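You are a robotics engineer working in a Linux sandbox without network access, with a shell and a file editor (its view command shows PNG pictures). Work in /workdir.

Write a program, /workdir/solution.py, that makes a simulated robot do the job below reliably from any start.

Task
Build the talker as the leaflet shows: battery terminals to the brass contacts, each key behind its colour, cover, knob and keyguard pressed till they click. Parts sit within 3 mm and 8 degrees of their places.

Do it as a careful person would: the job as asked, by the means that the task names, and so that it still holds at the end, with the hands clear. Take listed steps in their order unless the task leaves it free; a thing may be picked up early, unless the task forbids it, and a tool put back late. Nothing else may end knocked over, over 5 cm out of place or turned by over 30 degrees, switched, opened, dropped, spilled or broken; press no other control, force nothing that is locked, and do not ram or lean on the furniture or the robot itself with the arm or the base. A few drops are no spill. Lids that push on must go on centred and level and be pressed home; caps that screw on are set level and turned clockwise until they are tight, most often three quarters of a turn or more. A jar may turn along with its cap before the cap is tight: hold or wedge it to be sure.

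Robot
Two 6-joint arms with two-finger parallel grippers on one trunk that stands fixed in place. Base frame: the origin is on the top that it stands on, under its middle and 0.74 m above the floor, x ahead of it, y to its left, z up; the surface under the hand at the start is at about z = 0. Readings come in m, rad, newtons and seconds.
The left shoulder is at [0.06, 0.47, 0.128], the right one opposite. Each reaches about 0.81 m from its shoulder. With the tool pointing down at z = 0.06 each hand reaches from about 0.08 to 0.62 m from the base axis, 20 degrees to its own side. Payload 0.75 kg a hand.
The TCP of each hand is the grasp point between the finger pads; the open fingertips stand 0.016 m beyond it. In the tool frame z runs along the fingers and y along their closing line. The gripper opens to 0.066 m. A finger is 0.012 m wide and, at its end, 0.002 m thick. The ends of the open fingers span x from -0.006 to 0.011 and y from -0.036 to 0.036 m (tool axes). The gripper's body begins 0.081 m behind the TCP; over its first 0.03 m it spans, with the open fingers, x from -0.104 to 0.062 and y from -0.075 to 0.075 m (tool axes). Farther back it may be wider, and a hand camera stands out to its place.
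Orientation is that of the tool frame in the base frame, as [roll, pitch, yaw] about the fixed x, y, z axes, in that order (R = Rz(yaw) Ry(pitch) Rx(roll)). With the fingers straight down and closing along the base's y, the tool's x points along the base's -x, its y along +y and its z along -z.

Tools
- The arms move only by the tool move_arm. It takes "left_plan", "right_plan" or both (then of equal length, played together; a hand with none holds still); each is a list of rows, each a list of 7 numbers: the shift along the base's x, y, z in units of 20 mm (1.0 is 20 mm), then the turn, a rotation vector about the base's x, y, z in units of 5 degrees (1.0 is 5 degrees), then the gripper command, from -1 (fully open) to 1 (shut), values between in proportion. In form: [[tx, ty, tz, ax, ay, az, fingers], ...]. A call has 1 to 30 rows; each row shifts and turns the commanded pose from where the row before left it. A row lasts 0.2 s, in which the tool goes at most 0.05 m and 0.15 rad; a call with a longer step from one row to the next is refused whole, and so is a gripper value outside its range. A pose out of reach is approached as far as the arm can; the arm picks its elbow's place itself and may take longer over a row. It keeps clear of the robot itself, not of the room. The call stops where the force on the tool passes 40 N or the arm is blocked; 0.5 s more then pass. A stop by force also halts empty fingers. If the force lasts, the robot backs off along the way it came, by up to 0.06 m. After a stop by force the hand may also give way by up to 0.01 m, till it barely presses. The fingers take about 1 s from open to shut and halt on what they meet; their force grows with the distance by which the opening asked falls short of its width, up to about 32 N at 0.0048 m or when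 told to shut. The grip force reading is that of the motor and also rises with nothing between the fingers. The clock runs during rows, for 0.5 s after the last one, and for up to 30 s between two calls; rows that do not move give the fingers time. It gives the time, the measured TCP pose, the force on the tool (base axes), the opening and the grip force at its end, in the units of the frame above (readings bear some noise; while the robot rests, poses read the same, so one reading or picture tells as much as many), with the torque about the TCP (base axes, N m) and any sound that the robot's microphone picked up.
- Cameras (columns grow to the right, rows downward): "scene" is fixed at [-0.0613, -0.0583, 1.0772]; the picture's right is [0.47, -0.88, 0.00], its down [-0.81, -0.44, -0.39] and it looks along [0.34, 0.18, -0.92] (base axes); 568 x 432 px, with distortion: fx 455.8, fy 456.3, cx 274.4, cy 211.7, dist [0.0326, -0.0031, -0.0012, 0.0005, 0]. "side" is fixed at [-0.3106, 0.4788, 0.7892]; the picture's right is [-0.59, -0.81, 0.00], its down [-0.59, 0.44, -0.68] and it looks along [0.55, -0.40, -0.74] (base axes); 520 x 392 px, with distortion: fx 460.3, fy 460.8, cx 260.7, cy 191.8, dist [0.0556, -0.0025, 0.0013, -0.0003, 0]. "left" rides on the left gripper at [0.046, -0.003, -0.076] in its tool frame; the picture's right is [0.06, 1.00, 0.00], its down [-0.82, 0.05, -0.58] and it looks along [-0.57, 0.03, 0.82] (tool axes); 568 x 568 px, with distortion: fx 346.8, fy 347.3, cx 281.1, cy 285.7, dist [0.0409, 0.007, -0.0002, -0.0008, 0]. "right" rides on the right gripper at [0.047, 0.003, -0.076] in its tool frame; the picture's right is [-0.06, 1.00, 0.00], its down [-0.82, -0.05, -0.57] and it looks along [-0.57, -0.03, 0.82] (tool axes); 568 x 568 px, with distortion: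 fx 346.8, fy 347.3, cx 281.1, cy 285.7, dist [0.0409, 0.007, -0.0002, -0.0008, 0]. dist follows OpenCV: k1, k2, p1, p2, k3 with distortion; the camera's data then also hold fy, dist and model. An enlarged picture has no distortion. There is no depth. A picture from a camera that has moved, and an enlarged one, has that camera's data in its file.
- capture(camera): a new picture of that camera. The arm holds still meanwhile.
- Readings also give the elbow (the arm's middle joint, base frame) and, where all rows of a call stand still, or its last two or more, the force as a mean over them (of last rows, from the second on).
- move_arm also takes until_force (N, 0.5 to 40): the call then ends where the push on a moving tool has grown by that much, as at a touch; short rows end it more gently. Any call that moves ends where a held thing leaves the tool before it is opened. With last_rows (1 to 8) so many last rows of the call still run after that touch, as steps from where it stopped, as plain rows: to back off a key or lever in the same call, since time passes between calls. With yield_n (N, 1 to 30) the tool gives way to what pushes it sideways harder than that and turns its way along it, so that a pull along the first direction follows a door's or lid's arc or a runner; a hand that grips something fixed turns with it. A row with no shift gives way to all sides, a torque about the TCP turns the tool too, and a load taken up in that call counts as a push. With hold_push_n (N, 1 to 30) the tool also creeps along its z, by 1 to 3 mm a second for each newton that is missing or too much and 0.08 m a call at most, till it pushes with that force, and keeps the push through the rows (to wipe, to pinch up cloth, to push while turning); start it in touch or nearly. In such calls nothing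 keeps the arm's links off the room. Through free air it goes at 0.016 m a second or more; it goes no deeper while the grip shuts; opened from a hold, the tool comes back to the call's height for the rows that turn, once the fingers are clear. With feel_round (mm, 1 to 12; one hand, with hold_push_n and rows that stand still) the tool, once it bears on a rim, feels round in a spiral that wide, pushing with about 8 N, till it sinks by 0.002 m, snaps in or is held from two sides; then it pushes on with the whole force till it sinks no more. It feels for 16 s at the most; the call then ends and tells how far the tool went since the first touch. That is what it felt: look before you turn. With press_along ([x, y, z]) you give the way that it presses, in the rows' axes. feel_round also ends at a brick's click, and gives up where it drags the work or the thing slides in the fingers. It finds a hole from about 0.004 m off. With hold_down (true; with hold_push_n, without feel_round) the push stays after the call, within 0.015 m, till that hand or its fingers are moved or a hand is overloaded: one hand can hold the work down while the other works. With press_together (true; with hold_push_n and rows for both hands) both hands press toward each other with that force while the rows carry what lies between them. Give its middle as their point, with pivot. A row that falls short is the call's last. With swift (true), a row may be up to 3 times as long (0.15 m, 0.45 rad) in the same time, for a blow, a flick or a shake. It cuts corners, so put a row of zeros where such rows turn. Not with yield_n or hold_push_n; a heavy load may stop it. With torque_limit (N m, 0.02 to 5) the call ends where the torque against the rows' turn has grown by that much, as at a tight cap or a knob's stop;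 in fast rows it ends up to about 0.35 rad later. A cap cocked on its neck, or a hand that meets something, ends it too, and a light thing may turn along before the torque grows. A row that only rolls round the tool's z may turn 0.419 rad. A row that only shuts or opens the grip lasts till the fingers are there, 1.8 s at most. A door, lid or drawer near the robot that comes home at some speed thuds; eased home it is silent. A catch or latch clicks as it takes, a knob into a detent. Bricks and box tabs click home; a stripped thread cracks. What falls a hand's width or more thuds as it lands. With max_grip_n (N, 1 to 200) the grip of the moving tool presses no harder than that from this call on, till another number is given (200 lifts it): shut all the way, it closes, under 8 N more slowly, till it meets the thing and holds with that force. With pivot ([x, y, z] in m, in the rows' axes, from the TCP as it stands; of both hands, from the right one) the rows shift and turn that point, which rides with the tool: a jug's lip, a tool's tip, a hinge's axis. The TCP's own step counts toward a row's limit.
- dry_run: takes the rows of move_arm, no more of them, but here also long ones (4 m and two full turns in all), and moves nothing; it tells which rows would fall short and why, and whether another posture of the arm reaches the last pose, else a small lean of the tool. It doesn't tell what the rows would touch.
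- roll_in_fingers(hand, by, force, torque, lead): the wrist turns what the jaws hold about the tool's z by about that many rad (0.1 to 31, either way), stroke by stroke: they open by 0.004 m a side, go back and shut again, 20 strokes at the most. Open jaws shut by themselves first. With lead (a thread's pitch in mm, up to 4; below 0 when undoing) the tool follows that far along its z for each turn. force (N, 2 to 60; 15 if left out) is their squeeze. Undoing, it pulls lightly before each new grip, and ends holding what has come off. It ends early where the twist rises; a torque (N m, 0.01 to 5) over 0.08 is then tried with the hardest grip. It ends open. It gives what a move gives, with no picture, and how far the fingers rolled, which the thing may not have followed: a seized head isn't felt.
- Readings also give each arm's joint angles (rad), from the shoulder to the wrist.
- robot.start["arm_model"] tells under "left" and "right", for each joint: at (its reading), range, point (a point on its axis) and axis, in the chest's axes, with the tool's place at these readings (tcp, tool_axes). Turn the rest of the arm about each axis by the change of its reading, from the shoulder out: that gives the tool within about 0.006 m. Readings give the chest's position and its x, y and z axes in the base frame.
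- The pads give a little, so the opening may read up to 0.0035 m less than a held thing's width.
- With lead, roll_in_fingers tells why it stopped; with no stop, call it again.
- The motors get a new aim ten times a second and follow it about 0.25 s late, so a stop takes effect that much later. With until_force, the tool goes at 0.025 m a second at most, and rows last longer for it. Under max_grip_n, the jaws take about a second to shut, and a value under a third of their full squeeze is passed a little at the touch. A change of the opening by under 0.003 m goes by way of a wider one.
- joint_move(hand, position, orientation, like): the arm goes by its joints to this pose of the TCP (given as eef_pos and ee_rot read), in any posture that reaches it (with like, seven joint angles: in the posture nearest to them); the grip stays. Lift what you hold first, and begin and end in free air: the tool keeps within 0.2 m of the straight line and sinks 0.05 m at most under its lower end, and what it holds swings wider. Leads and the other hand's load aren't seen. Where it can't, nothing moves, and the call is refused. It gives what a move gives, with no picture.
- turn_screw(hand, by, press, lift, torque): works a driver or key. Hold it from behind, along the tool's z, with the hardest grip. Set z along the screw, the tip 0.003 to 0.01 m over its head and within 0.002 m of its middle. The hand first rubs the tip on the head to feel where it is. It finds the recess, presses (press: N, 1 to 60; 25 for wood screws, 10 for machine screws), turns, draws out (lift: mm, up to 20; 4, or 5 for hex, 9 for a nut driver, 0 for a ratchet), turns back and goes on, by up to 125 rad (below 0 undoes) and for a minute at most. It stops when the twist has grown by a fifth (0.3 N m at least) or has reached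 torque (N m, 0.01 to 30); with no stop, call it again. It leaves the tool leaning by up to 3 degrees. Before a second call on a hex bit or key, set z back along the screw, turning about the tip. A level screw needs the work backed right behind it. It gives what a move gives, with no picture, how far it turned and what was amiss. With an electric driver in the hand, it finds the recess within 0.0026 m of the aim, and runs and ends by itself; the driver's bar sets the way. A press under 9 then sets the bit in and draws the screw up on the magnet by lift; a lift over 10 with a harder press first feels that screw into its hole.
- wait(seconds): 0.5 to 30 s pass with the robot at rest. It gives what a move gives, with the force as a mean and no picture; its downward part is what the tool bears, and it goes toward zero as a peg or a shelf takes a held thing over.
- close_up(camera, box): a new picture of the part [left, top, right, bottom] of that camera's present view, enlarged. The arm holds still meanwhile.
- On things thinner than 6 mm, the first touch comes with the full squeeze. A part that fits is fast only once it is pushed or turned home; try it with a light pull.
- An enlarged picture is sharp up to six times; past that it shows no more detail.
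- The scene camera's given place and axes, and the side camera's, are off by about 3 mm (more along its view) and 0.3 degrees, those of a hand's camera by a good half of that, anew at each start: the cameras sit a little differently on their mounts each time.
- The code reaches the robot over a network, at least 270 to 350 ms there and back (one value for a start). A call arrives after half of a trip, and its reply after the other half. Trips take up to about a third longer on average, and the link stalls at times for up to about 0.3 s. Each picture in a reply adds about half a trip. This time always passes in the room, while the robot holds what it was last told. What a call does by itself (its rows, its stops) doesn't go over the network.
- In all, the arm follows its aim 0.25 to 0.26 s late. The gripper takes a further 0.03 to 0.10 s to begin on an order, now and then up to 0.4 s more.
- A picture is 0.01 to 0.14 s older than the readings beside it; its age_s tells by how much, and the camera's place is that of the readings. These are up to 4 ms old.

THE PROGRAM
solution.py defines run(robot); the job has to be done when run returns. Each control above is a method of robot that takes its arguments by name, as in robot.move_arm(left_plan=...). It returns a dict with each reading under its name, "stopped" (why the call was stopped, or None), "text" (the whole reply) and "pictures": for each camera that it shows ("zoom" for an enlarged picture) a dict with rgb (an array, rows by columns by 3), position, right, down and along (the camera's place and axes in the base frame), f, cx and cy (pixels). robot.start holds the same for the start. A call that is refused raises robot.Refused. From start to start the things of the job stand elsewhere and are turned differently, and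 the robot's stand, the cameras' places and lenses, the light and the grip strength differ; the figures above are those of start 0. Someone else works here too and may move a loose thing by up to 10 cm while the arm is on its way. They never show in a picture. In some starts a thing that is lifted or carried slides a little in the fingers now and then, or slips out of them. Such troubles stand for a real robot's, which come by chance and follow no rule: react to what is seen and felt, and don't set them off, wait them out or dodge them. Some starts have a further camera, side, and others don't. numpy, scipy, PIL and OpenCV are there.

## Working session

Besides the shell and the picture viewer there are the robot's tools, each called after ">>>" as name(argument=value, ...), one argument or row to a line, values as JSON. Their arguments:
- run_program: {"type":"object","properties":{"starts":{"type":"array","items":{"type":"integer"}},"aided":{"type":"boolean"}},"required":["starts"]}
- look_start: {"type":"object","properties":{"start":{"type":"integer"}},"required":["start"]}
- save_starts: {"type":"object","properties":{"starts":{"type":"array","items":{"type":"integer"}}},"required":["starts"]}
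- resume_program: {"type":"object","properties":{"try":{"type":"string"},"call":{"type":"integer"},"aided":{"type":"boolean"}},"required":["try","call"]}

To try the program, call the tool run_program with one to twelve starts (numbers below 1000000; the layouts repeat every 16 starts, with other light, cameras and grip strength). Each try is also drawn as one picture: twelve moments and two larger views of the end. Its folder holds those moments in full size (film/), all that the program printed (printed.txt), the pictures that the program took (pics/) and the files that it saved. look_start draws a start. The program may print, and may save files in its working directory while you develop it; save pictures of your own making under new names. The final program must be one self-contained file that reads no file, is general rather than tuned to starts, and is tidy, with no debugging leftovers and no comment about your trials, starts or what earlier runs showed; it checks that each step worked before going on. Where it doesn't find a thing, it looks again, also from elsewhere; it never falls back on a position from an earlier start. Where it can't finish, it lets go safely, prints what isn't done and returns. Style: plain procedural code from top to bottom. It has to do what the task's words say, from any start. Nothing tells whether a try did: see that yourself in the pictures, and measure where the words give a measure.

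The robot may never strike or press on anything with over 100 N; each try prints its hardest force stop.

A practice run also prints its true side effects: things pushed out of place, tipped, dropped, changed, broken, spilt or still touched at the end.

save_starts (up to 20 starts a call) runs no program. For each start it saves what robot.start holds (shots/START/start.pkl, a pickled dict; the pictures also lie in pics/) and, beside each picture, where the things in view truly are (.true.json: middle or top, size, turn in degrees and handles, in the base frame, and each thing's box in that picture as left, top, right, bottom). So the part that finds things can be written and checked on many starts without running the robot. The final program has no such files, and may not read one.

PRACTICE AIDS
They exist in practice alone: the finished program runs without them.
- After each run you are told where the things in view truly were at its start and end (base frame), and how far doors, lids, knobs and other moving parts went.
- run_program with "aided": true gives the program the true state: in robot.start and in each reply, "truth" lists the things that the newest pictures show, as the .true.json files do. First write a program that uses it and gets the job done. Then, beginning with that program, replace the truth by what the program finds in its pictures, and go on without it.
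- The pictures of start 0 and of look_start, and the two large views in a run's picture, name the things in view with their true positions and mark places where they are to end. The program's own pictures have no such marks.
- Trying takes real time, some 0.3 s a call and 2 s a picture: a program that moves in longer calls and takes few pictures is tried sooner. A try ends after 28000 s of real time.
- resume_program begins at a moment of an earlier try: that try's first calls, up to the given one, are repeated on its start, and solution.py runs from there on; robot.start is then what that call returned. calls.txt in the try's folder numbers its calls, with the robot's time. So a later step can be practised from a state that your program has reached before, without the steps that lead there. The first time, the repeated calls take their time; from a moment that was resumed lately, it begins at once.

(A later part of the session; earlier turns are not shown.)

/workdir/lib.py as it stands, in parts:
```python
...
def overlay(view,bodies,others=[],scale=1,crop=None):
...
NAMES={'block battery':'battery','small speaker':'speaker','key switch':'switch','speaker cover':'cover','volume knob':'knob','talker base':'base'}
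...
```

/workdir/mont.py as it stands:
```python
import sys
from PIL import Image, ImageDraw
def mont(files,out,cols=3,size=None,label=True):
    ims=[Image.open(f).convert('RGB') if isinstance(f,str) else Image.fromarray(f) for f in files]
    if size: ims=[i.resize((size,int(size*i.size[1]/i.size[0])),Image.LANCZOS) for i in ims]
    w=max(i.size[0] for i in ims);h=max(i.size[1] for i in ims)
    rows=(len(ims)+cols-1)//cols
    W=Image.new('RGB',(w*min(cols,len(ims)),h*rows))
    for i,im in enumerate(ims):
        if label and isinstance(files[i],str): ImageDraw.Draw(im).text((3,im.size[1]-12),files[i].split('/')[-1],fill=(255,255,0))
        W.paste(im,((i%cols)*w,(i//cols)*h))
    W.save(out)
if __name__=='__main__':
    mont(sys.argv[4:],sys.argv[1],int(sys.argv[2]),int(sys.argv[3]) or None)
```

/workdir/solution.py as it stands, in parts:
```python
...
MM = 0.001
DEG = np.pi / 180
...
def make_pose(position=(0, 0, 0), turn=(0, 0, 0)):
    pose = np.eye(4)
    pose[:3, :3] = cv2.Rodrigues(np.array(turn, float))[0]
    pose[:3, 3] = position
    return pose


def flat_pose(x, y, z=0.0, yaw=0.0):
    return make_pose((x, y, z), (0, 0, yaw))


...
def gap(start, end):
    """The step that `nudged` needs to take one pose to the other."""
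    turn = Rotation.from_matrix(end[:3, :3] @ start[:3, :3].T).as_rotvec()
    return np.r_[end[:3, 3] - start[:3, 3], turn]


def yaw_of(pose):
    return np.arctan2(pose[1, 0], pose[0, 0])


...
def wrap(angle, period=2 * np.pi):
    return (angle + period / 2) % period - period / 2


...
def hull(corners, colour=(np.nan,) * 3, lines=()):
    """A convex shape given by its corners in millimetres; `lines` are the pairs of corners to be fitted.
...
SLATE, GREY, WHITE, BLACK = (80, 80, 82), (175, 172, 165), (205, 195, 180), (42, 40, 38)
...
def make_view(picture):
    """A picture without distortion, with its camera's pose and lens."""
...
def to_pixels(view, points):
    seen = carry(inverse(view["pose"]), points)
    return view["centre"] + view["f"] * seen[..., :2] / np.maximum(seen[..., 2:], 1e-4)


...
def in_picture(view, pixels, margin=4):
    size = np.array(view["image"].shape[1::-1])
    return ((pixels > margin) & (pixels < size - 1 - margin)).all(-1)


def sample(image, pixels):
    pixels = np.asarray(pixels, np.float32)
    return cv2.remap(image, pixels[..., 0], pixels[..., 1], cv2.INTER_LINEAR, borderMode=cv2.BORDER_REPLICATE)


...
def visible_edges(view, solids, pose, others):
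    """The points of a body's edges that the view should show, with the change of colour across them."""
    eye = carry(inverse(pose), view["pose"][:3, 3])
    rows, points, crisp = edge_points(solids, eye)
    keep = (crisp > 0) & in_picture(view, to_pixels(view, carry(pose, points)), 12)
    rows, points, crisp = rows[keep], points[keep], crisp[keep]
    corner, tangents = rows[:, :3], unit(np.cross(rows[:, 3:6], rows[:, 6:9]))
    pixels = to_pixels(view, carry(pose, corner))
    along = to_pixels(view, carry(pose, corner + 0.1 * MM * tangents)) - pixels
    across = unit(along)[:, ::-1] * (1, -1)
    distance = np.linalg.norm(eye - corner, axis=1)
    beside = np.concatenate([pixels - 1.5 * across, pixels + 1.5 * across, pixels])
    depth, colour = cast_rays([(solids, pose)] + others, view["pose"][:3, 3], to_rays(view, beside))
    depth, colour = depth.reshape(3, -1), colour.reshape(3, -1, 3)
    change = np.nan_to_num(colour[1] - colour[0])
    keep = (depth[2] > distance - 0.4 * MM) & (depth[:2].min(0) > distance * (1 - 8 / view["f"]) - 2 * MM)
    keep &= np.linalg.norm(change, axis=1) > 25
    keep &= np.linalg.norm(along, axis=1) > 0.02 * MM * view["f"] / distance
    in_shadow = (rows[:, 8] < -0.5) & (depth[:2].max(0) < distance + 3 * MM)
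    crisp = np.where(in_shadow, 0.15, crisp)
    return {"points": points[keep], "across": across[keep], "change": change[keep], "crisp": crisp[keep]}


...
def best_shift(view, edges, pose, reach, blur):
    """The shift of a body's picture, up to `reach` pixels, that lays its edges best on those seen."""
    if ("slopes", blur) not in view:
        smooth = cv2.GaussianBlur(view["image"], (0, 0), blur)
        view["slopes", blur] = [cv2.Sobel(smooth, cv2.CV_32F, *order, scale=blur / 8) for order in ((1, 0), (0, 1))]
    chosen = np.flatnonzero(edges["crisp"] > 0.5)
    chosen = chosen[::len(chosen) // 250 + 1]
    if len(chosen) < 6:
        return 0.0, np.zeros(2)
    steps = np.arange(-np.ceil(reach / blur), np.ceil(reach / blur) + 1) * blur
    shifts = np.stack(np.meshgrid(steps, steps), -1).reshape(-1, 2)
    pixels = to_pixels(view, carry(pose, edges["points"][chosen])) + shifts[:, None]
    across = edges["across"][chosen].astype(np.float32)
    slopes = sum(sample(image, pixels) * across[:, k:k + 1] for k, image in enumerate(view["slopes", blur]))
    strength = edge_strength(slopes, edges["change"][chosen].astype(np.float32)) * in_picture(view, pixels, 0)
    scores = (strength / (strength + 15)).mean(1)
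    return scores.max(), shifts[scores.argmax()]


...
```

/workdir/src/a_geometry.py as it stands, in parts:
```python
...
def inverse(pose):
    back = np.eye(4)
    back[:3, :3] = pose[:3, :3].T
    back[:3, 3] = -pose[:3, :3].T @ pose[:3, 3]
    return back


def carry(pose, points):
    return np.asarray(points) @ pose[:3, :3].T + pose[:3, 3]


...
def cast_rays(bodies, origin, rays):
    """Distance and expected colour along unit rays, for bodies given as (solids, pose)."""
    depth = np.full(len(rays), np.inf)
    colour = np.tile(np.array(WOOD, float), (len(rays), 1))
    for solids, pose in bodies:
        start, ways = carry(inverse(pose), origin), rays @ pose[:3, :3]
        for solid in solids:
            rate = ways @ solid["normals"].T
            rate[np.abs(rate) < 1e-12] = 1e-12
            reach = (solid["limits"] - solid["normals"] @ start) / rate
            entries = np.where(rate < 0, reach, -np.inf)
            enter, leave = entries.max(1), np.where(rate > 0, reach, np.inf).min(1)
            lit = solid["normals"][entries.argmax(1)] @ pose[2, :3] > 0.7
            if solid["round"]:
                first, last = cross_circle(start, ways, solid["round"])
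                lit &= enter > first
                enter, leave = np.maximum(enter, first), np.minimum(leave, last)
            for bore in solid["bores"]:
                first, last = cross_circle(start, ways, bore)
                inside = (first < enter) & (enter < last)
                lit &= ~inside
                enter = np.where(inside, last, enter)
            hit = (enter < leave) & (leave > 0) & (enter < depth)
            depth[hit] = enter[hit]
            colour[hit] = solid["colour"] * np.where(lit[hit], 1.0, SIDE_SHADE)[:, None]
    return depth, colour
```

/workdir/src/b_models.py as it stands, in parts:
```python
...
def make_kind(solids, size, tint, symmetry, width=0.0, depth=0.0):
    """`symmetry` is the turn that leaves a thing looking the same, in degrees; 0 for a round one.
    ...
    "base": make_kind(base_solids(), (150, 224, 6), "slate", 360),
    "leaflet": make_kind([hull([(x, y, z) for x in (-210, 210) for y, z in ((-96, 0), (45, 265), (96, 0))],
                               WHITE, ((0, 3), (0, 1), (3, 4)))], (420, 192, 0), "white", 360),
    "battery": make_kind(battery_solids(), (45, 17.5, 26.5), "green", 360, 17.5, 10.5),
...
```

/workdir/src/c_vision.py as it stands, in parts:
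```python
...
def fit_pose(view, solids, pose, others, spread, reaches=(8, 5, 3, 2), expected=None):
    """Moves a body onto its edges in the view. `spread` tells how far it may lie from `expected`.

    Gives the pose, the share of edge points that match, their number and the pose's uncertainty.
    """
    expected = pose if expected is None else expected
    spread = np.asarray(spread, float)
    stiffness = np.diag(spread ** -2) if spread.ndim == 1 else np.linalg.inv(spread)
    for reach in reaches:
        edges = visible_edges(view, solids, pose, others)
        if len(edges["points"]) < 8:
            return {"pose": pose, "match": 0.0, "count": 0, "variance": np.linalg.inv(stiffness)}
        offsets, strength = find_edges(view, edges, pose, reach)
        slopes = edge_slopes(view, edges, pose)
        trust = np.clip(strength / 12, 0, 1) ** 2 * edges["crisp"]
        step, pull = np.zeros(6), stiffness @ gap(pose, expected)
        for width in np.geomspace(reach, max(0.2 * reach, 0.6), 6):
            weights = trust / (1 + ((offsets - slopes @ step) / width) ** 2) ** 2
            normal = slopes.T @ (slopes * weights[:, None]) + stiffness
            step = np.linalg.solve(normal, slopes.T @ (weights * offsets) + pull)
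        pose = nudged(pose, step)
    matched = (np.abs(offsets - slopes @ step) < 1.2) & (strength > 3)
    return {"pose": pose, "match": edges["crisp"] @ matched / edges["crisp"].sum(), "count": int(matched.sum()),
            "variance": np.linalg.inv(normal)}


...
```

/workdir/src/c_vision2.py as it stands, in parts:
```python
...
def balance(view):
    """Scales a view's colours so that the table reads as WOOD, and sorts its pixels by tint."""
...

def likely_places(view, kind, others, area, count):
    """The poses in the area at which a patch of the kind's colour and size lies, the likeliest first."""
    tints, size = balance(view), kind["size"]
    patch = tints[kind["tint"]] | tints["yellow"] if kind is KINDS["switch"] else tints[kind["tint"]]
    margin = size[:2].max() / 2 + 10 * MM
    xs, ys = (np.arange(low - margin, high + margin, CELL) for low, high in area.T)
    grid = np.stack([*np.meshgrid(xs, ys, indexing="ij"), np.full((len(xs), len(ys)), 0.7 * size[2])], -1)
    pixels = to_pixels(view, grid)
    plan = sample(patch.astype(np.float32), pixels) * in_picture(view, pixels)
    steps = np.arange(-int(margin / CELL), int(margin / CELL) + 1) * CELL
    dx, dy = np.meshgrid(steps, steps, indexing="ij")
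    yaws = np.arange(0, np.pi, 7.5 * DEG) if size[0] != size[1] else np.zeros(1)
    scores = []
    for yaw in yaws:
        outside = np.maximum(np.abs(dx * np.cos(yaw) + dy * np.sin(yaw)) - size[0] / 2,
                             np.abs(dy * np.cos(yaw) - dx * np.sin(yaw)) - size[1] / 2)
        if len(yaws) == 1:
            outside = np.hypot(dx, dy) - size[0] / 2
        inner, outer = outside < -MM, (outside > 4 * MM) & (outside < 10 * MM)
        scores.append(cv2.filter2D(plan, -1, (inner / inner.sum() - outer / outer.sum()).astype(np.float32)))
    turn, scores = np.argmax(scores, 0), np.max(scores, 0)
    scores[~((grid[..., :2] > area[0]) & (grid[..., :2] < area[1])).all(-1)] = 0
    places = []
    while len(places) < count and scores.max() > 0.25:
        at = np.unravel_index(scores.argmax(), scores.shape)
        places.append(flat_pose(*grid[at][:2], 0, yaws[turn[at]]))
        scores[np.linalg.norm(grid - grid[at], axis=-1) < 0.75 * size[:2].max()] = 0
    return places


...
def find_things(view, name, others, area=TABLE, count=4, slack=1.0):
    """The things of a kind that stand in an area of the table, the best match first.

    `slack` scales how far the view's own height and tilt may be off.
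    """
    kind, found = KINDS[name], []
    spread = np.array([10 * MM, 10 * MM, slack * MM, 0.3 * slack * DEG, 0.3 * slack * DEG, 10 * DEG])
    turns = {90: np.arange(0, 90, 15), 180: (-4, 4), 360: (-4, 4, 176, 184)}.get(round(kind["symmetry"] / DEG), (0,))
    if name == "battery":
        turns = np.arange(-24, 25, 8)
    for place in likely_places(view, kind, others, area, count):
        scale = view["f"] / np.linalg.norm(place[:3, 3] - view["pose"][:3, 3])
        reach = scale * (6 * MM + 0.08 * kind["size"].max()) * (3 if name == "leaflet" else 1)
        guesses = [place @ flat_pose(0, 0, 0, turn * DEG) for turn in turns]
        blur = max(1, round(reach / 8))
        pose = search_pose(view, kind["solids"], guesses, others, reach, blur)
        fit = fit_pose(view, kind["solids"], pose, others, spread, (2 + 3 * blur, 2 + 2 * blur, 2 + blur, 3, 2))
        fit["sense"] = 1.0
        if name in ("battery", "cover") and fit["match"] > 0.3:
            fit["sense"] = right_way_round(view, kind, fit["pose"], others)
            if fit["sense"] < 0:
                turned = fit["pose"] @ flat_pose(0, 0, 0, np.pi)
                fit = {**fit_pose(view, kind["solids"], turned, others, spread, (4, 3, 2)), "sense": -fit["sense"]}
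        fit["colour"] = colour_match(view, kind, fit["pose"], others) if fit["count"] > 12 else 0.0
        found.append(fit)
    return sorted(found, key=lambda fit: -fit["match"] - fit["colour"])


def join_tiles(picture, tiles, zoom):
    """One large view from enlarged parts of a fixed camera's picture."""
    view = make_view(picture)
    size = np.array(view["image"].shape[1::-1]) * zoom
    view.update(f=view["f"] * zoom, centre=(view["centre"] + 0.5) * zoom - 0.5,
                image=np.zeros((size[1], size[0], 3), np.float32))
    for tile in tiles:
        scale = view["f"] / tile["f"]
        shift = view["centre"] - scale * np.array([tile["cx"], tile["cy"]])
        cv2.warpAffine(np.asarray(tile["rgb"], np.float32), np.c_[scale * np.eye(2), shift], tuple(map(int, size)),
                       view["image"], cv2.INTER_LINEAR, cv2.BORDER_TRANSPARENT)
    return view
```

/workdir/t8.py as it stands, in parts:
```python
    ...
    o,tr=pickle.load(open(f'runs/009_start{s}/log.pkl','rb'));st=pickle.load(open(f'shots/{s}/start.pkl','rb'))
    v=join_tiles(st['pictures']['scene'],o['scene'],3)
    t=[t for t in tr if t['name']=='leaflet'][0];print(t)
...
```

View /workdir/pics/m.png

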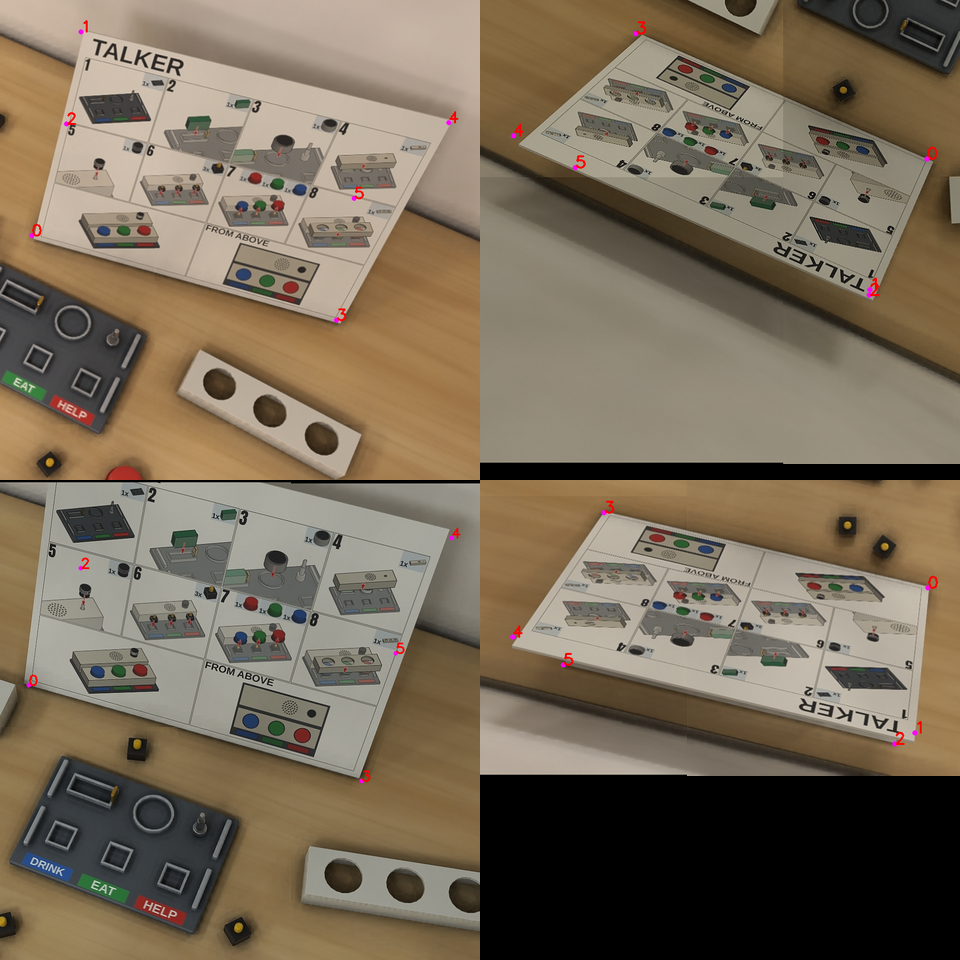

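```bash
cd /workdir && python3 - <<'E'
import re
def sub(f,a,b):
    s=open(f).read();assert s.count(a)==1,(f,a,s.count(a));open(f,'w').write(s.replace(a,b))
def redef(f,name,new):
    s=open(f).read();m=re.search(r'^def '+name+r'\(.*?(?=^\n\n|\Z)',s,re.S|re.M);assert m,name
    open(f,'w').write(s[:m.start()]+new.strip('\n')+'\n'+s[m.end():])
open('ed.py','w').write('''import re,glob
def sub(a,b):
    hits=[f for f in glob.glob('/workdir/src/*.py') if a in open(f).read()]
    assert len(hits)==1,('files',hits,a)
    s=open(hits[0]).read();assert s.count(a)==1,(a,s.count(a));open(hits[0],'w').write(s.replace(a,b))
def redef(name,new):
    for f in glob.glob('/workdir/src/*.py'):
        s=open(f).read();m=re.search(r'^def '+name+r'\\(.*?(?=^\\n\\n|\\Z)',s,re.S|re.M)
        if m:
            open(f,'w').write(s[:m.start()]+(new.strip('\\n')+'\\n'+s[m.end():] if new.strip() else s[m.end()+2:]));return
    assert 0,name
''')
from ed import *
sub('''    "leaflet": make_kind([hull([(x, y, z) for x in (-210, 210) for y, z in ((-96, 0), (45, 265), (96, 0))],
                               WHITE, ((0, 3), (0, 1), (3, 4)))], (420, 192, 0), "white", 360),''',
'''    "leaflet": make_kind([hull([(x, y, z) for x in (-210, 210) for y, z in ((-30, 0), (30, 105), (120, 262), (162, 0))],
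                               WHITE, ((0, 4), (0, 1), (4, 5)))], (420, 60, 0), "white", 360),''')
redef('likely_places','''
def likely_places(view, kind, area, count):
    """The poses in the area at which a patch of the kind's colour and shape lies, the likeliest first."""
    tints, size = balance(view), kind["size"]
    patch = tints[kind["tint"]] | tints["yellow"] if kind is KINDS["switch"] else tints[kind["tint"]]
    margin = size[:2].max() / 2 + 10 * MM
    xs, ys = (np.arange(low - margin, high + margin, CELL) for low, high in area.T)
    grid = np.stack([*np.meshgrid(xs, ys, indexing="ij"), np.full((len(xs), len(ys)), 0.8 * size[2])], -1)
    pixels = to_pixels(view, grid)
    plan = sample(patch.astype(np.float32), pixels) * in_picture(view, pixels)
    steps = np.arange(-int(margin / CELL), int(margin / CELL) + 1) * CELL
    dx, dy = np.meshgrid(steps, steps, indexing="ij")
    yaws = np.arange(0, np.pi, 7.5 * DEG) if size[0] != size[1] else np.zeros(1)
    scores = []
    for yaw in yaws:
        along, across = dx * np.cos(yaw) + dy * np.sin(yaw), dy * np.cos(yaw) - dx * np.sin(yaw)
        outside = np.maximum(np.abs(along) - size[0] / 2, np.abs(across) - size[1] / 2)
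        if len(yaws) == 1:
            outside = np.hypot(along, across) - size[0] / 2
        for x, y, radius in (solid["round"] for solid in kind["solids"] if tuple(solid["colour"]) == HOLLOW):
            outside = np.maximum(outside, radius - np.hypot(along - x, across - y))
        inner, outer = outside < -MM, (outside > 4 * MM) & (outside < 10 * MM)
        scores.append(cv2.filter2D(plan, -1, (inner / inner.sum() - outer / outer.sum()).astype(np.float32)))
    turn, scores = np.argmax(scores, 0), np.max(scores, 0)
    scores[~((grid[..., :2] > area[0]) & (grid[..., :2] < area[1])).all(-1)] = 0
    places = []
    while len(places) < count and scores.max() > 0.2:
        at = np.unravel_index(scores.argmax(), scores.shape)
        places.append(flat_pose(*grid[at][:2], 0, yaws[turn[at]]))
        scores[np.linalg.norm(grid - grid[at], axis=-1) < 20 * MM + 0.25 * size[:2].max()] = 0
    return places
''')
sub('likely_places(view, kind, others, area, count):\n        scale','likely_places(view, kind, area, count):\n        scale')
sub(' * (3 if name == "leaflet" else 1)','')
sub('turns = np.arange(-24, 25, 8)','turns = np.arange(-45, 46, 9)')
sub('''    chosen = np.flatnonzero(edges["crisp"] > 0.5)
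    chosen = chosen[::len(chosen) // 250 + 1]
''','''    chosen = np.flatnonzero(edges["crisp"] > 0.15)
    chosen = chosen[::len(chosen) // 250 + 1]
''')
sub('crisp = np.where(in_shadow, 0.15, crisp)','crisp = np.where(in_shadow, 0.2, crisp)')
redef('join_tiles','''
def join_tiles(picture, tiles, zoom):
    """One large view from enlarged parts of a fixed camera's picture, each as bright as the whole."""
    view = make_view(picture)
    image = cv2.resize(view["image"], None, fx=zoom, fy=zoom)
    view.update(f=view["f"] * zoom, centre=(view["centre"] + 0.5) * zoom - 0.5, image=image)
    for tile in tiles:
        scale = view["f"] / tile["f"]
        shift = view["centre"] - scale * np.array([tile["cx"], tile["cy"]])
        laid = cv2.warpAffine(np.asarray(tile["rgb"], np.float32), np.c_[scale * np.eye(2), shift],
                              image.shape[1::-1], borderValue=(np.nan,) * 3)
        shown = np.isfinite(laid).all(-1)
        image[shown] = laid[shown] * np.median((image[shown] + 1) / (laid[shown] + 1), 0)
    return view
''')
E
cat > exp6.py <<'E'
import pickle
def rp(r,h): return make_pose(r[h+'_eef_pos'],Rotation.from_euler('xyz',r[h+'_ee_rot']).as_rotvec())
def down(p,yaw,pitch=0): return flat_pose(*p,yaw*DEG)@make_pose(turn=(0,np.pi+pitch*DEG,0))
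def run(robot):
    P={}
    for h,y in (('left',.5),('right',-.5)):
        d=gap(rp(robot.start,h),down([0.3,y,0.3],0));n=16
        P[h+'_plan']=[list(d[:3]/n/0.02)+list(d[3:]/DEG/n/5)+[-1]]*n
    robot.move_arm(**P)
    p=robot.start['pictures']['scene'];H,W=p['rgb'].shape[:2]
    out={'scene':[robot.close_up(camera='scene',box=[W*i//3,H*j//3,W*(i+1)//3,H*(j+1)//3])['pictures']['zoom'] for i in range(3) for j in range(3)]}
    pickle.dump((out,robot.start['truth']),open('log.pkl','wb'))
E
cat src/*.py exp6.py > solution.py
cat > t7.py <<'E'
from lib import *
import sys
ims=[]
for s in map(int,sys.argv[1:]):
    o,tr=pickle.load(open(glob.glob(f'runs/0[01][09]_start{s}/log.pkl')[0],'rb'));st=pickle.load(open(f'shots/{s}/start.pkl','rb'))
    v=join_tiles(st['pictures']['scene'],o['scene'],3);t0=time.time();bodies=[];out=f'=={s} '
    for n in KINDS:
        F=find_things(v,n,list(bodies),count=8 if KINDS[n]['tint']=='black' else 4);txt=''
        for f in F:
            T=[t for t in tr if NAMES.get(t['name'],t['name'])==n] or [dict(centre=f['pose'][:3,3]+1,yaw=0)]
            P=f['pose']@make_pose((0,0.066*(n=='leaflet'),0))
            t=min(T,key=lambda t:np.linalg.norm(np.array(t['centre'][:2])-P[:2,3]))
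            d=(P[:2,3]-t['centre'][:2])*1000;sy=KINDS[n]['symmetry']
            if np.linalg.norm(d)<(15 if n!='leaflet' else 40):
                txt+=f"[{f['match']*100:.0f},{f['colour']*100:.0f}"+(f" {d[0]:.0f},{d[1]:.0f}" if n in('leaflet','base') else '')+(f" {wrap(yaw_of(f['pose'])-(t['yaw']+90*(n=='base'))*DEG,sy)/DEG:.0f}d" if sy else '')+(f" s{f['sense']:.2f}" if f['sense']!=1 else '')+']';bodies.append((KINDS[n]['solids'],f['pose']))
            elif f['match']>0.3 and f['colour']>0.4: txt+=f"x({f['match']*100:.0f},{f['colour']*100:.0f})"
        out+=n[:4]+txt+' '
    print(out,round(time.time()-t0))
    ims.append(overlay(v,bodies,[],0.5))
mont.mont(ims[:4],'pics/m.png',2,700)
E
python3 t7.py 0 1 7 13
```

```text
==0 base[90,95 -4,-4 -0d] leaf batt[86,95 1d s0.39]x(49,91)x(37,66)x(37,63) spea[84,82] cove[54,100 -0d s0.78]x(55,86)x(40,95)x(54,69) knob[100,94]x(49,70) swit[98,81 1d][94,82 2d][99,61 2d] keyg[65,100 -0d]x(42,71)x(36,68) blue[96,91] gree[92,96] red [81,96]  12
==1 base[91,93 -1,8 0d] leaf[31,0 -18,10 178d] batt[92,97 180d s0.07]x(59,90) spea[78,86]x(40,97)x(50,70)x(37,76) cove[93,98 -0d s0.89]x(55,95)x(78,67)x(66,73) knob[100,96]x(31,70) swit[100,81 0d][86,82 0d][86,79 -1d] keyg[92,99 0d]x(65,70)x(54,69) blue[96,86] gree[92,96]x(41,42) red [94,96]  11
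==7 base[90,93 -3,5 0d] leaf battx(48,88)[37,78 -16d s0.69]x(40,75)x(33,60) spea[88,89]x(34,92) cove[57,98 0d s0.81]x(50,98)x(49,69) knob[98,96]x(50,81)x(35,82)x(38,50) swit[99,85 0d][98,86 0d][99,80 1d]x(52,54) keyg[73,99 -0d]x(66,80)x(43,71)x(41,68) blue[96,94] gree[93,97] red [96,98]  11
==13 base[91,94 -2,1 -0d] leaf[24,0 -1,-0 -4d] batt[84,94 179d s0.07]x(57,89) spea[90,66]x(44,61)x(30,73)x(37,58) cove[100,99 0d s0.82]x(92,96)x(56,81)x(51,78) knob[100,87]x(35,90)x(30,82) swit[99,83 -0d][100,81 -0d][91,72 -1d] keyg[87,100 -0d]x(61,74)x(50,70) blue[98,84] gree[90,95]x(48,51)x(47,41) red [89,95]  11
```

>>> run_program(
  starts=[2,4,5,8,9,10,11,14],
  aided=true,
)

```text
start 2: the program ran to its end; ended at 8 s after 10 calls; force stops 0; side effects: none; picture: runs/010_start2/film.png
truly, at the start (base frame, m): block battery middle [0.202, 0.136, 0.013], turned -46.0 degrees; small speaker middle [0.024, 0.093, 0.01], turned 14.0 degrees; key switch middle [0.208, 0.271, 0.013], turned 122.0 degrees; blue key middle [0.116, -0.214, 0.013], turned -65.0 degrees; key switch middle [0.205, 0.202, 0.013], turned -94.0 degrees; green key middle [0.221, -0.428, 0.013], turned -61.0 degrees; key switch middle [0.387, 0.04, 0.013], turned -1.0 degrees; red key middle [0.133, -0.101, 0.013], turned -99.0 degrees; speaker cover middle [0.342, 0.264, 0.017], turned -93.0 degrees; volume knob middle [0.238, 0.316, 0.01], turned -92.0 degrees; keyguard middle [0.337, -0.341, 0.014], turned -75.0 degrees; talker base middle [0.267, -0.03, 0.028], turned -90.0 degrees; leaflet middle [0.551, -0.012, 0.133], turned -92.0 degrees
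truly, at the end (base frame, m): block battery middle [0.202, 0.136, 0.013], turned -46.0 degrees; small speaker middle [0.024, 0.093, 0.01], turned 14.0 degrees; key switch middle [0.208, 0.271, 0.013], turned 122.0 degrees; blue key middle [0.116, -0.214, 0.013], turned -65.0 degrees; key switch middle [0.205, 0.202, 0.013], turned -94.0 degrees; green key middle [0.221, -0.428, 0.013], turned -61.0 degrees; key switch middle [0.387, 0.04, 0.013], turned -1.0 degrees; red key middle [0.133, -0.101, 0.013], turned -99.0 degrees; speaker cover middle [0.342, 0.264, 0.017], turned -93.0 degrees; volume knob middle [0.238, 0.316, 0.01], turned -92.0 degrees; keyguard middle [0.337, -0.341, 0.014], turned -75.0 degrees

start 4: the program ran to its end; ended at 8 s after 10 calls; force stops 0; side effects: none; picture: runs/010_start4/film.png
truly, at the start (base frame, m): block battery middle [0.261, 0.178, 0.013], turned -49.0 degrees; small speaker middle [0.483, 0.142, 0.01], turned -154.0 degrees; key switch middle [0.059, 0.258, 0.013], turned -66.0 degrees; blue key middle [0.334, -0.354, 0.013], turned -77.0 degrees; key switch middle [0.359, 0.379, 0.013], turned -122.0 degrees; green key middle [0.358, -0.48, 0.013], turned -140.0 degrees; key switch middle [0.094, 0.013, 0.013], turned 103.0 degrees; red key middle [0.269, -0.223, 0.013], turned -91.0 degrees; speaker cover middle [0.37, 0.218, 0.017], turned -96.0 degrees; volume knob middle [0.113, 0.272, 0.01], turned -64.0 degrees; keyguard middle [0.45, -0.301, 0.014], turned -80.0 degrees; talker base middle [0.317, -0.03, 0.028], turned -90.0 degrees
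truly, at the end (base frame, m): block battery middle [0.261, 0.178, 0.013], turned -49.0 degrees; small speaker middle [0.483, 0.142, 0.01], turned -154.0 degrees; key switch middle [0.059, 0.258, 0.013], turned -66.0 degrees; blue key middle [0.334, -0.354, 0.013], turned -77.0 degrees; key switch middle [0.359, 0.379, 0.013], turned -122.0 degrees; green key middle [0.358, -0.48, 0.013], turned -140.0 degrees; key switch middle [0.094, 0.013, 0.013], turned 103.0 degrees; red key middle [0.269, -0.223, 0.013], turned -91.0 degrees; speaker cover middle [0.37, 0.218, 0.017], turned -96.0 degrees; volume knob middle [0.113, 0.272, 0.01], turned -64.0 degrees; keyguard middle [0.45, -0.301, 0.014], turned -80.0 degrees

start 5: the program ran to its end; ended at 9 s after 10 calls; force stops 0; side effects: none; picture: runs/010_start5/film.png
truly, at the start (base frame, m): block battery middle [0.264, 0.19, 0.013], turned -47.0 degrees; small speaker middle [0.462, 0.035, 0.01], turned 91.0 degrees; key switch middle [0.323, 0.318, 0.013], turned -1.0 degrees; blue key middle [0.203, -0.261, 0.013], turned -90.0 degrees; key switch middle [0.473, -0.044, 0.013], turned -46.0 degrees; green key middle [0.233, -0.429, 0.013], turned 107.0 degrees; key switch middle [0.122, 0.229, 0.013], turned 115.0 degrees; red key middle [0.295, -0.222, 0.013], turned -86.0 degrees; speaker cover middle [0.429, 0.254, 0.017], turned -76.0 degrees; volume knob middle [0.267, 0.302, 0.01], turned 36.0 degrees; keyguard middle [0.442, -0.321, 0.014], turned -75.0 degrees; talker base middle [0.317, -0.03, 0.028], turned -90.0 degrees; leaflet middle [0.615, -0.017, 0.133], turned -90.0 degrees
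truly, at the end (base frame, m): block battery middle [0.264, 0.19, 0.013], turned -47.0 degrees; small speaker middle [0.462, 0.035, 0.01], turned 91.0 degrees; key switch middle [0.323, 0.318, 0.013], turned -1.0 degrees; blue key middle [0.203, -0.261, 0.013], turned -90.0 degrees; key switch middle [0.473, -0.044, 0.013], turned -46.0 degrees; green key middle [0.233, -0.429, 0.013], turned 107.0 degrees; key switch middle [0.122, 0.229, 0.013], turned 115.0 degrees; red key middle [0.295, -0.222, 0.013], turned -86.0 degrees; speaker cover middle [0.429, 0.254, 0.017], turned -76.0 degrees; volume knob middle [0.267, 0.302, 0.01], turned 36.0 degrees; keyguard middle [0.442, -0.321, 0.014], turned -75.0 degrees

start 8: the program ran to its end; ended at 9 s after 10 calls; force stops 0; side effects: none; picture: runs/010_start8/film.png
truly, at the start (base frame, m): block battery middle [0.246, 0.242, 0.013], turned -69.0 degrees; small speaker middle [0.185, 0.055, 0.01], turned -122.0 degrees; key switch middle [0.097, 0.282, 0.013], turned -53.0 degrees; blue key middle [0.205, -0.139, 0.013], turned -54.0 degrees; key switch middle [0.111, 0.048, 0.013], turned 16.0 degrees; green key middle [0.292, -0.353, 0.013], turned -179.0 degrees; key switch middle [0.164, 0.315, 0.013], turned -108.0 degrees; red key middle [0.31, -0.176, 0.013], turned 42.0 degrees; speaker cover middle [0.42, 0.33, 0.017], turned -96.0 degrees; volume knob middle [0.341, 0.328, 0.01], turned -129.0 degrees; keyguard middle [0.41, -0.25, 0.014], turned 82.0 degrees
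truly, at the end (base frame, m): block battery middle [0.246, 0.242, 0.013], turned -69.0 degrees; small speaker middle [0.185, 0.055, 0.01], turned -122.0 degrees; key switch middle [0.097, 0.282, 0.013], turned -53.0 degrees; blue key middle [0.205, -0.139, 0.013], turned -54.0 degrees; key switch middle [0.111, 0.048, 0.013], turned 16.0 degrees; green key middle [0.292, -0.353, 0.013], turned -179.0 degrees; key switch middle [0.164, 0.315, 0.013], turned -108.0 degrees; red key middle [0.31, -0.176, 0.013], turned 42.0 degrees; speaker cover middle [0.42, 0.33, 0.017], turned -96.0 degrees; volume knob middle [0.341, 0.328, 0.01], turned -129.0 degrees; keyguard middle [0.41, -0.25, 0.014], turned 82.0 degrees

start 9: the program ran to its end; ended at 8 s after 10 calls; force stops 0; side effects: none; picture: runs/010_start9/film.png
truly, at the start (base frame, m): block battery middle [0.14, 0.088, 0.013], turned -70.0 degrees; small speaker middle [0.408, -0.035, 0.01], turned -39.0 degrees; key switch middle [0.254, 0.271, 0.013], turned 52.0 degrees; blue key middle [0.169, -0.332, 0.013], turned -176.0 degrees; key switch middle [0.1, 0.162, 0.013], turned 38.0 degrees; green key middle [0.193, -0.42, 0.013], turned -65.0 degrees; key switch middle [0.257, 0.176, 0.013], turned -23.0 degrees; red key middle [0.12, -0.23, 0.013], turned -93.0 degrees; speaker cover middle [0.403, 0.231, 0.017], turned -105.0 degrees; volume knob middle [0.061, 0.297, 0.01], turned -3.0 degrees; keyguard middle [0.351, -0.29, 0.014], turned -107.0 degrees; talker base middle [0.267, -0.03, 0.028], turned -90.0 degrees; leaflet middle [0.575, -0.078, 0.133], turned -90.0 degrees
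truly, at the end (base frame, m): block battery middle [0.14, 0.088, 0.013], turned -70.0 degrees; small speaker middle [0.408, -0.035, 0.01], turned -39.0 degrees; key switch middle [0.254, 0.271, 0.013], turned 52.0 degrees; blue key middle [0.169, -0.332, 0.013], turned -176.0 degrees; key switch middle [0.1, 0.162, 0.013], turned 38.0 degrees; green key middle [0.193, -0.42, 0.013], turned -65.0 degrees; key switch middle [0.257, 0.176, 0.013], turned -23.0 degrees; red key middle [0.12, -0.23, 0.013], turned -93.0 degrees; speaker cover middle [0.403, 0.231, 0.017], turned -105.0 degrees; volume knob middle [0.061, 0.297, 0.01], turned -3.0 degrees; keyguard middle [0.351, -0.29, 0.014], turned -107.0 degrees

start 10: the program ran to its end; ended at 9 s after 10 calls; force stops 0; side effects: none; picture: runs/010_start10/film.png
truly, at the start (base frame, m): block battery middle [0.227, 0.253, 0.013], turned -92.0 degrees; small speaker middle [0.449, 0.471, 0.01], turned 162.0 degrees; key switch middle [0.188, -0.019, 0.013], turned -155.0 degrees; blue key middle [0.207, -0.238, 0.013], turned -96.0 degrees; key switch middle [0.092, 0.336, 0.013], turned -3.0 degrees; green key middle [0.209, -0.422, 0.013], turned 12.0 degrees; key switch middle [0.312, 0.403, 0.013], turned -103.0 degrees; red key middle [0.302, -0.145, 0.013], turned -74.0 degrees; speaker cover middle [0.484, 0.245, 0.017], turned -153.0 degrees; volume knob middle [0.17, 0.299, 0.01], turned -126.0 degrees; keyguard middle [0.384, -0.222, 0.014], turned -91.0 degrees; leaflet middle [0.599, -0.083, 0.133], turned -86.0 degrees
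truly, at the end (base frame, m): block battery middle [0.227, 0.253, 0.013], turned -92.0 degrees; small speaker middle [0.449, 0.471, 0.01], turned 162.0 degrees; key switch middle [0.188, -0.019, 0.013], turned -155.0 degrees; blue key middle [0.207, -0.238, 0.013], turned -96.0 degrees; key switch middle [0.092, 0.336, 0.013], turned -3.0 degrees; green key middle [0.209, -0.422, 0.013], turned 12.0 degrees; key switch middle [0.312, 0.403, 0.013], turned -103.0 degrees; red key middle [0.302, -0.145, 0.013], turned -74.0 degrees; speaker cover middle [0.484, 0.245, 0.017], turned -153.0 degrees; volume knob middle [0.17, 0.299, 0.01], turned -126.0 degrees; keyguard middle [0.384, -0.222, 0.014], turned -91.0 degrees

start 11: the program ran to its end; ended at 9 s after 10 calls; force stops 0; side effects: none; picture: runs/010_start11/film.png
truly, at the start (base frame, m): block battery middle [0.065, 0.081, 0.013], turned -55.0 degrees; small speaker middle [0.219, 0.192, 0.01], turned -120.0 degrees; key switch middle [0.113, 0.203, 0.013], turned 142.0 degrees; blue key middle [0.13, -0.25, 0.013], turned -95.0 degrees; key switch middle [0.333, -0.066, 0.013], turned 85.0 degrees; green key middle [0.122, -0.319, 0.013], turned -11.0 degrees; key switch middle [0.227, 0.287, 0.013], turned -87.0 degrees; red key middle [0.076, -0.177, 0.013], turned -122.0 degrees; speaker cover middle [0.319, 0.296, 0.017], turned -99.0 degrees; volume knob middle [0.164, 0.305, 0.01], turned 145.0 degrees; keyguard middle [0.301, -0.253, 0.014], turned 108.0 degrees; leaflet middle [0.499, 0.022, 0.133], turned -87.0 degrees; talker base middle [0.217, 0.02, 0.028], turned -90.0 degrees
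truly, at the end (base frame, m): block battery middle [0.065, 0.081, 0.013], turned -55.0 degrees; small speaker middle [0.219, 0.192, 0.01], turned -120.0 degrees; key switch middle [0.113, 0.203, 0.013], turned 142.0 degrees; blue key middle [0.13, -0.25, 0.013], turned -95.0 degrees; key switch middle [0.333, -0.066, 0.013], turned 85.0 degrees; green key middle [0.122, -0.319, 0.013], turned -11.0 degrees; key switch middle [0.227, 0.287, 0.013], turned -87.0 degrees; red key middle [0.076, -0.177, 0.013], turned -122.0 degrees; speaker cover middle [0.319, 0.296, 0.017], turned -99.0 degrees; volume knob middle [0.164, 0.305, 0.01], turned 145.0 degrees; keyguard middle [0.301, -0.253, 0.014], turned 108.0 degrees

start 14: the program ran to its end; ended at 9 s after 10 calls; force stops 0; side effects: none; picture: runs/010_start14/film.png
truly, at the start (base frame, m): block battery middle [0.231, 0.202, 0.013], turned 116.0 degrees; small speaker middle [0.399, 0.034, 0.01], turned -38.0 degrees; key switch middle [0.268, 0.341, 0.013], turned 143.0 degrees; blue key middle [0.111, -0.281, 0.013], turned -60.0 degrees; key switch middle [0.23, 0.288, 0.013], turned 158.0 degrees; green key middle [0.313, -0.521, 0.013], turned 114.0 degrees; key switch middle [0.134, 0.054, 0.013], turned -2.0 degrees; red key middle [0.228, -0.219, 0.013], turned -94.0 degrees; speaker cover middle [0.369, 0.28, 0.017], turned -99.0 degrees; volume knob middle [0.106, 0.315, 0.01], turned -53.0 degrees; keyguard middle [0.37, -0.304, 0.014], turned -114.0 degrees; talker base middle [0.267, -0.03, 0.028], turned -90.0 degrees; leaflet middle [0.555, 0.074, 0.133], turned -92.0 degrees
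truly, at the end (base frame, m): block battery middle [0.231, 0.202, 0.013], turned 116.0 degrees; small speaker middle [0.399, 0.034, 0.01], turned -38.0 degrees; key switch middle [0.268, 0.341, 0.013], turned 143.0 degrees; blue key middle [0.111, -0.281, 0.013], turned -60.0 degrees; key switch middle [0.23, 0.288, 0.013], turned 158.0 degrees; green key middle [0.313, -0.521, 0.013], turned 114.0 degrees; key switch middle [0.134, 0.054, 0.013], turned -2.0 degrees; red key middle [0.228, -0.219, 0.013], turned -94.0 degrees; speaker cover middle [0.369, 0.28, 0.017], turned -99.0 degrees; volume knob middle [0.106, 0.315, 0.01], turned -53.0 degrees; keyguard middle [0.37, -0.304, 0.014], turned -114.0 degrees
```

```bash
cd /workdir && python3 - <<'E'
from ed import *
sub('@ pose[2, :3] > 0.7','@ pose[2, :3] > 0.4')
sub('''    return {"pose": pose, "match": edges["crisp"] @ matched / edges["crisp"].sum(), "count": int(matched.sum()),
''','''    plain = edges["crisp"] * np.minimum(np.linalg.norm(edges["change"], axis=1) / 100, 1) ** 2
    return {"pose": pose, "match": plain @ matched / plain.sum(), "count": int(matched.sum()),
''')
s=open('src/a_geometry.py').read()
s+='''def distance_to(bodies, points):
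    """How far each point lies outside the nearest of the bodies."""
    nearest = np.full(len(points), np.inf)
    for solids, pose in bodies:
        local = carry(inverse(pose), points)
        for solid in solids:
            outside = local @ solid["normals"].T - solid["limits"]
            if solid["round"]:
                outside = np.c_[outside, np.linalg.norm(local[:, :2] - solid["round"][:2], axis=1) - solid["round"][2]]
            nearest = np.minimum(nearest, np.linalg.norm(np.maximum(outside, 0), axis=1) + np.minimum(outside.max(1), 0))
    return nearest


'''
open('src/a_geometry.py','w').write(s)
s=open('t7.py').read()
s=s.replace("for n in KINDS:","for n in ('base','leaflet','blue key','green key','red key','keyguard','cover','speaker','switch','knob','battery'):")
s=s.replace("elif f['match']>0.3 and f['colour']>0.4:","elif f['match']>0.45 and f['colour']>0.45 and distance_to(bodies,f['pose'][None,:3,3]+[0,0,.004])[0]>0.008:")
s=s.replace("    ims.append(overlay(v,bodies,[],0.5))","    ims.append(overlay(v,bodies,[],0.3))").replace("ims[:4],'pics/m.png',2,700","ims,'pics/m.png',3")
open('t7.py','w').write(s)
E
python3 t7.py 0 1 2 4 5 7 8 9 10 11 13 14
```

```text
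==0 base[90,95 -4,-4 -0d] leaf blue[96,91] gree[92,96] red [82,96] keyg[79,100 -0d] cove[79,100 -0d s0.78]x(64,86)x(45,95) spea[86,82] swit[99,81 1d][94,82 2d][99,61 2d] knob[100,94]x(49,70) batt[93,95 1d s0.39]  12
==1 base[91,93 -1,8 0d] leaf[67,78 4,7 -180d] blue[96,86] gree[92,96] red [93,96] keyg[96,99 0d] cove[93,98 -0d s0.89] spea[83,86] swit[100,81 0d][86,82 0d][86,79 -1d] knob[100,96] batt[98,97 180d s0.07]  13
==2 base[93,95 -2,-2 0d] leaf blue[97,88] gree[94,96]x(48,47) red [92,95] keyg[89,100 0d] cove[97,98 0d s0.84] spea[91,51] swit[100,89 0d][99,77 0d][89,77 -1d] knob[100,94] batt[88,96 -0d s0.68]  11
==4 base[96,96 -6,-2 -0d] leafx(54,71) blue[97,88] gree[94,95] red [96,96] keyg[83,100 -1d] cove[84,98 0d s0.84]x(51,94) spea[82,88] swit[97,83 0d][97,81 -1d][99,77 -0d] knob[97,96]x(48,97)x(47,82)x(49,70) batt[62,91 -173d s0.20]  13
==5 base[91,95 -6,-3 -0d] leaf blue[98,91] gree[84,95] red [83,96] keyg[88,99 -0d] cove[94,98 -1d s0.81]x(63,93)x(51,91) spea[98,91] swit[99,84 1d][99,80 0d][100,75 -1d] knob[99,95] batt[45,74 -162d s0.67]x(56,63)  13
==7 base[91,93 -3,5 0d] leaf blue[96,94] gree[94,97] red [96,98] keyg[88,99 -0d] cove[80,98 0d s0.81]x(58,98) spea[89,89] swit[99,85 0d][98,86 0d][99,80 1d]x(52,54) knob[98,96]x(50,81) batt[38,78 -16d s0.69]  13
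==8 basex(91,95) leafx(48,81) blue[96,92] gree[96,98] red [95,97] keyg[86,100 -0d] cove[80,99 -0d s0.63]x(59,98) spea[96,87]x(49,98) swit[99,79 -0d][97,79 -1d][91,79 0d] knob[99,94]x(67,98) batt[91,95 0d s0.51]  8
==9 base[95,95 3,4 -0d] leafx(76,99)x(54,80) blue[98,89] gree[95,96] red [96,96] keyg[86,100 -0d] cove[83,98 -0d s0.80] spea[85,90] swit[99,85 -0d][99,82 0d][99,79 1d] knob[100,98]x(57,78) batt[48,84 -169d s0.58]  10
==10 basex(97,94) leaf blue[96,93] gree[86,97] red [80,97] keyg[83,100 0d] cove[92,98 -0d s0.76]x(45,94) spea[82,94] swit[99,86 0d][99,85 -0d][99,79 0d] knob[93,97] batt[54,84 -16d s0.65]  8
==11 base[94,96 3,-1 -0d] leafx(74,85) blue[97,92] gree[93,97]x(52,50) red [84,97] keyg[76,99 -0d] cove[79,99 0d s0.87]x(67,98) spea[95,87] swit[99,84 -0d][99,84 0d][90,85 0d]x(66,98)x(46,95) knob[96,96] batt[91,97 -1d s0.13]  13
==13 base[91,94 -2,1 -0d] leaf[100,79 -2,1 -0d][24,0 -8,11 -177d] blue[98,84] gree[90,95]x(45,48) red [89,95] keyg[93,100 -0d] cove[100,99 0d s0.82] spea[95,66] swit[99,83 -0d][100,81 -0d][91,72 -1d] knob[100,87] batt[91,94 179d s0.07]  11
==14 base[91,94 10,-10 0d] leafx(45,97) blue[98,91] greex(95,98) red [91,97] keygx(80,99)x(46,68) cove[78,100 1d s0.68]x(56,94) spea[80,90] swit[99,75 0d][99,71 0d][100,68 -0d] knob[100,94]x(67,66)x(49,63) batt[87,96 1d s0.52]  11
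```

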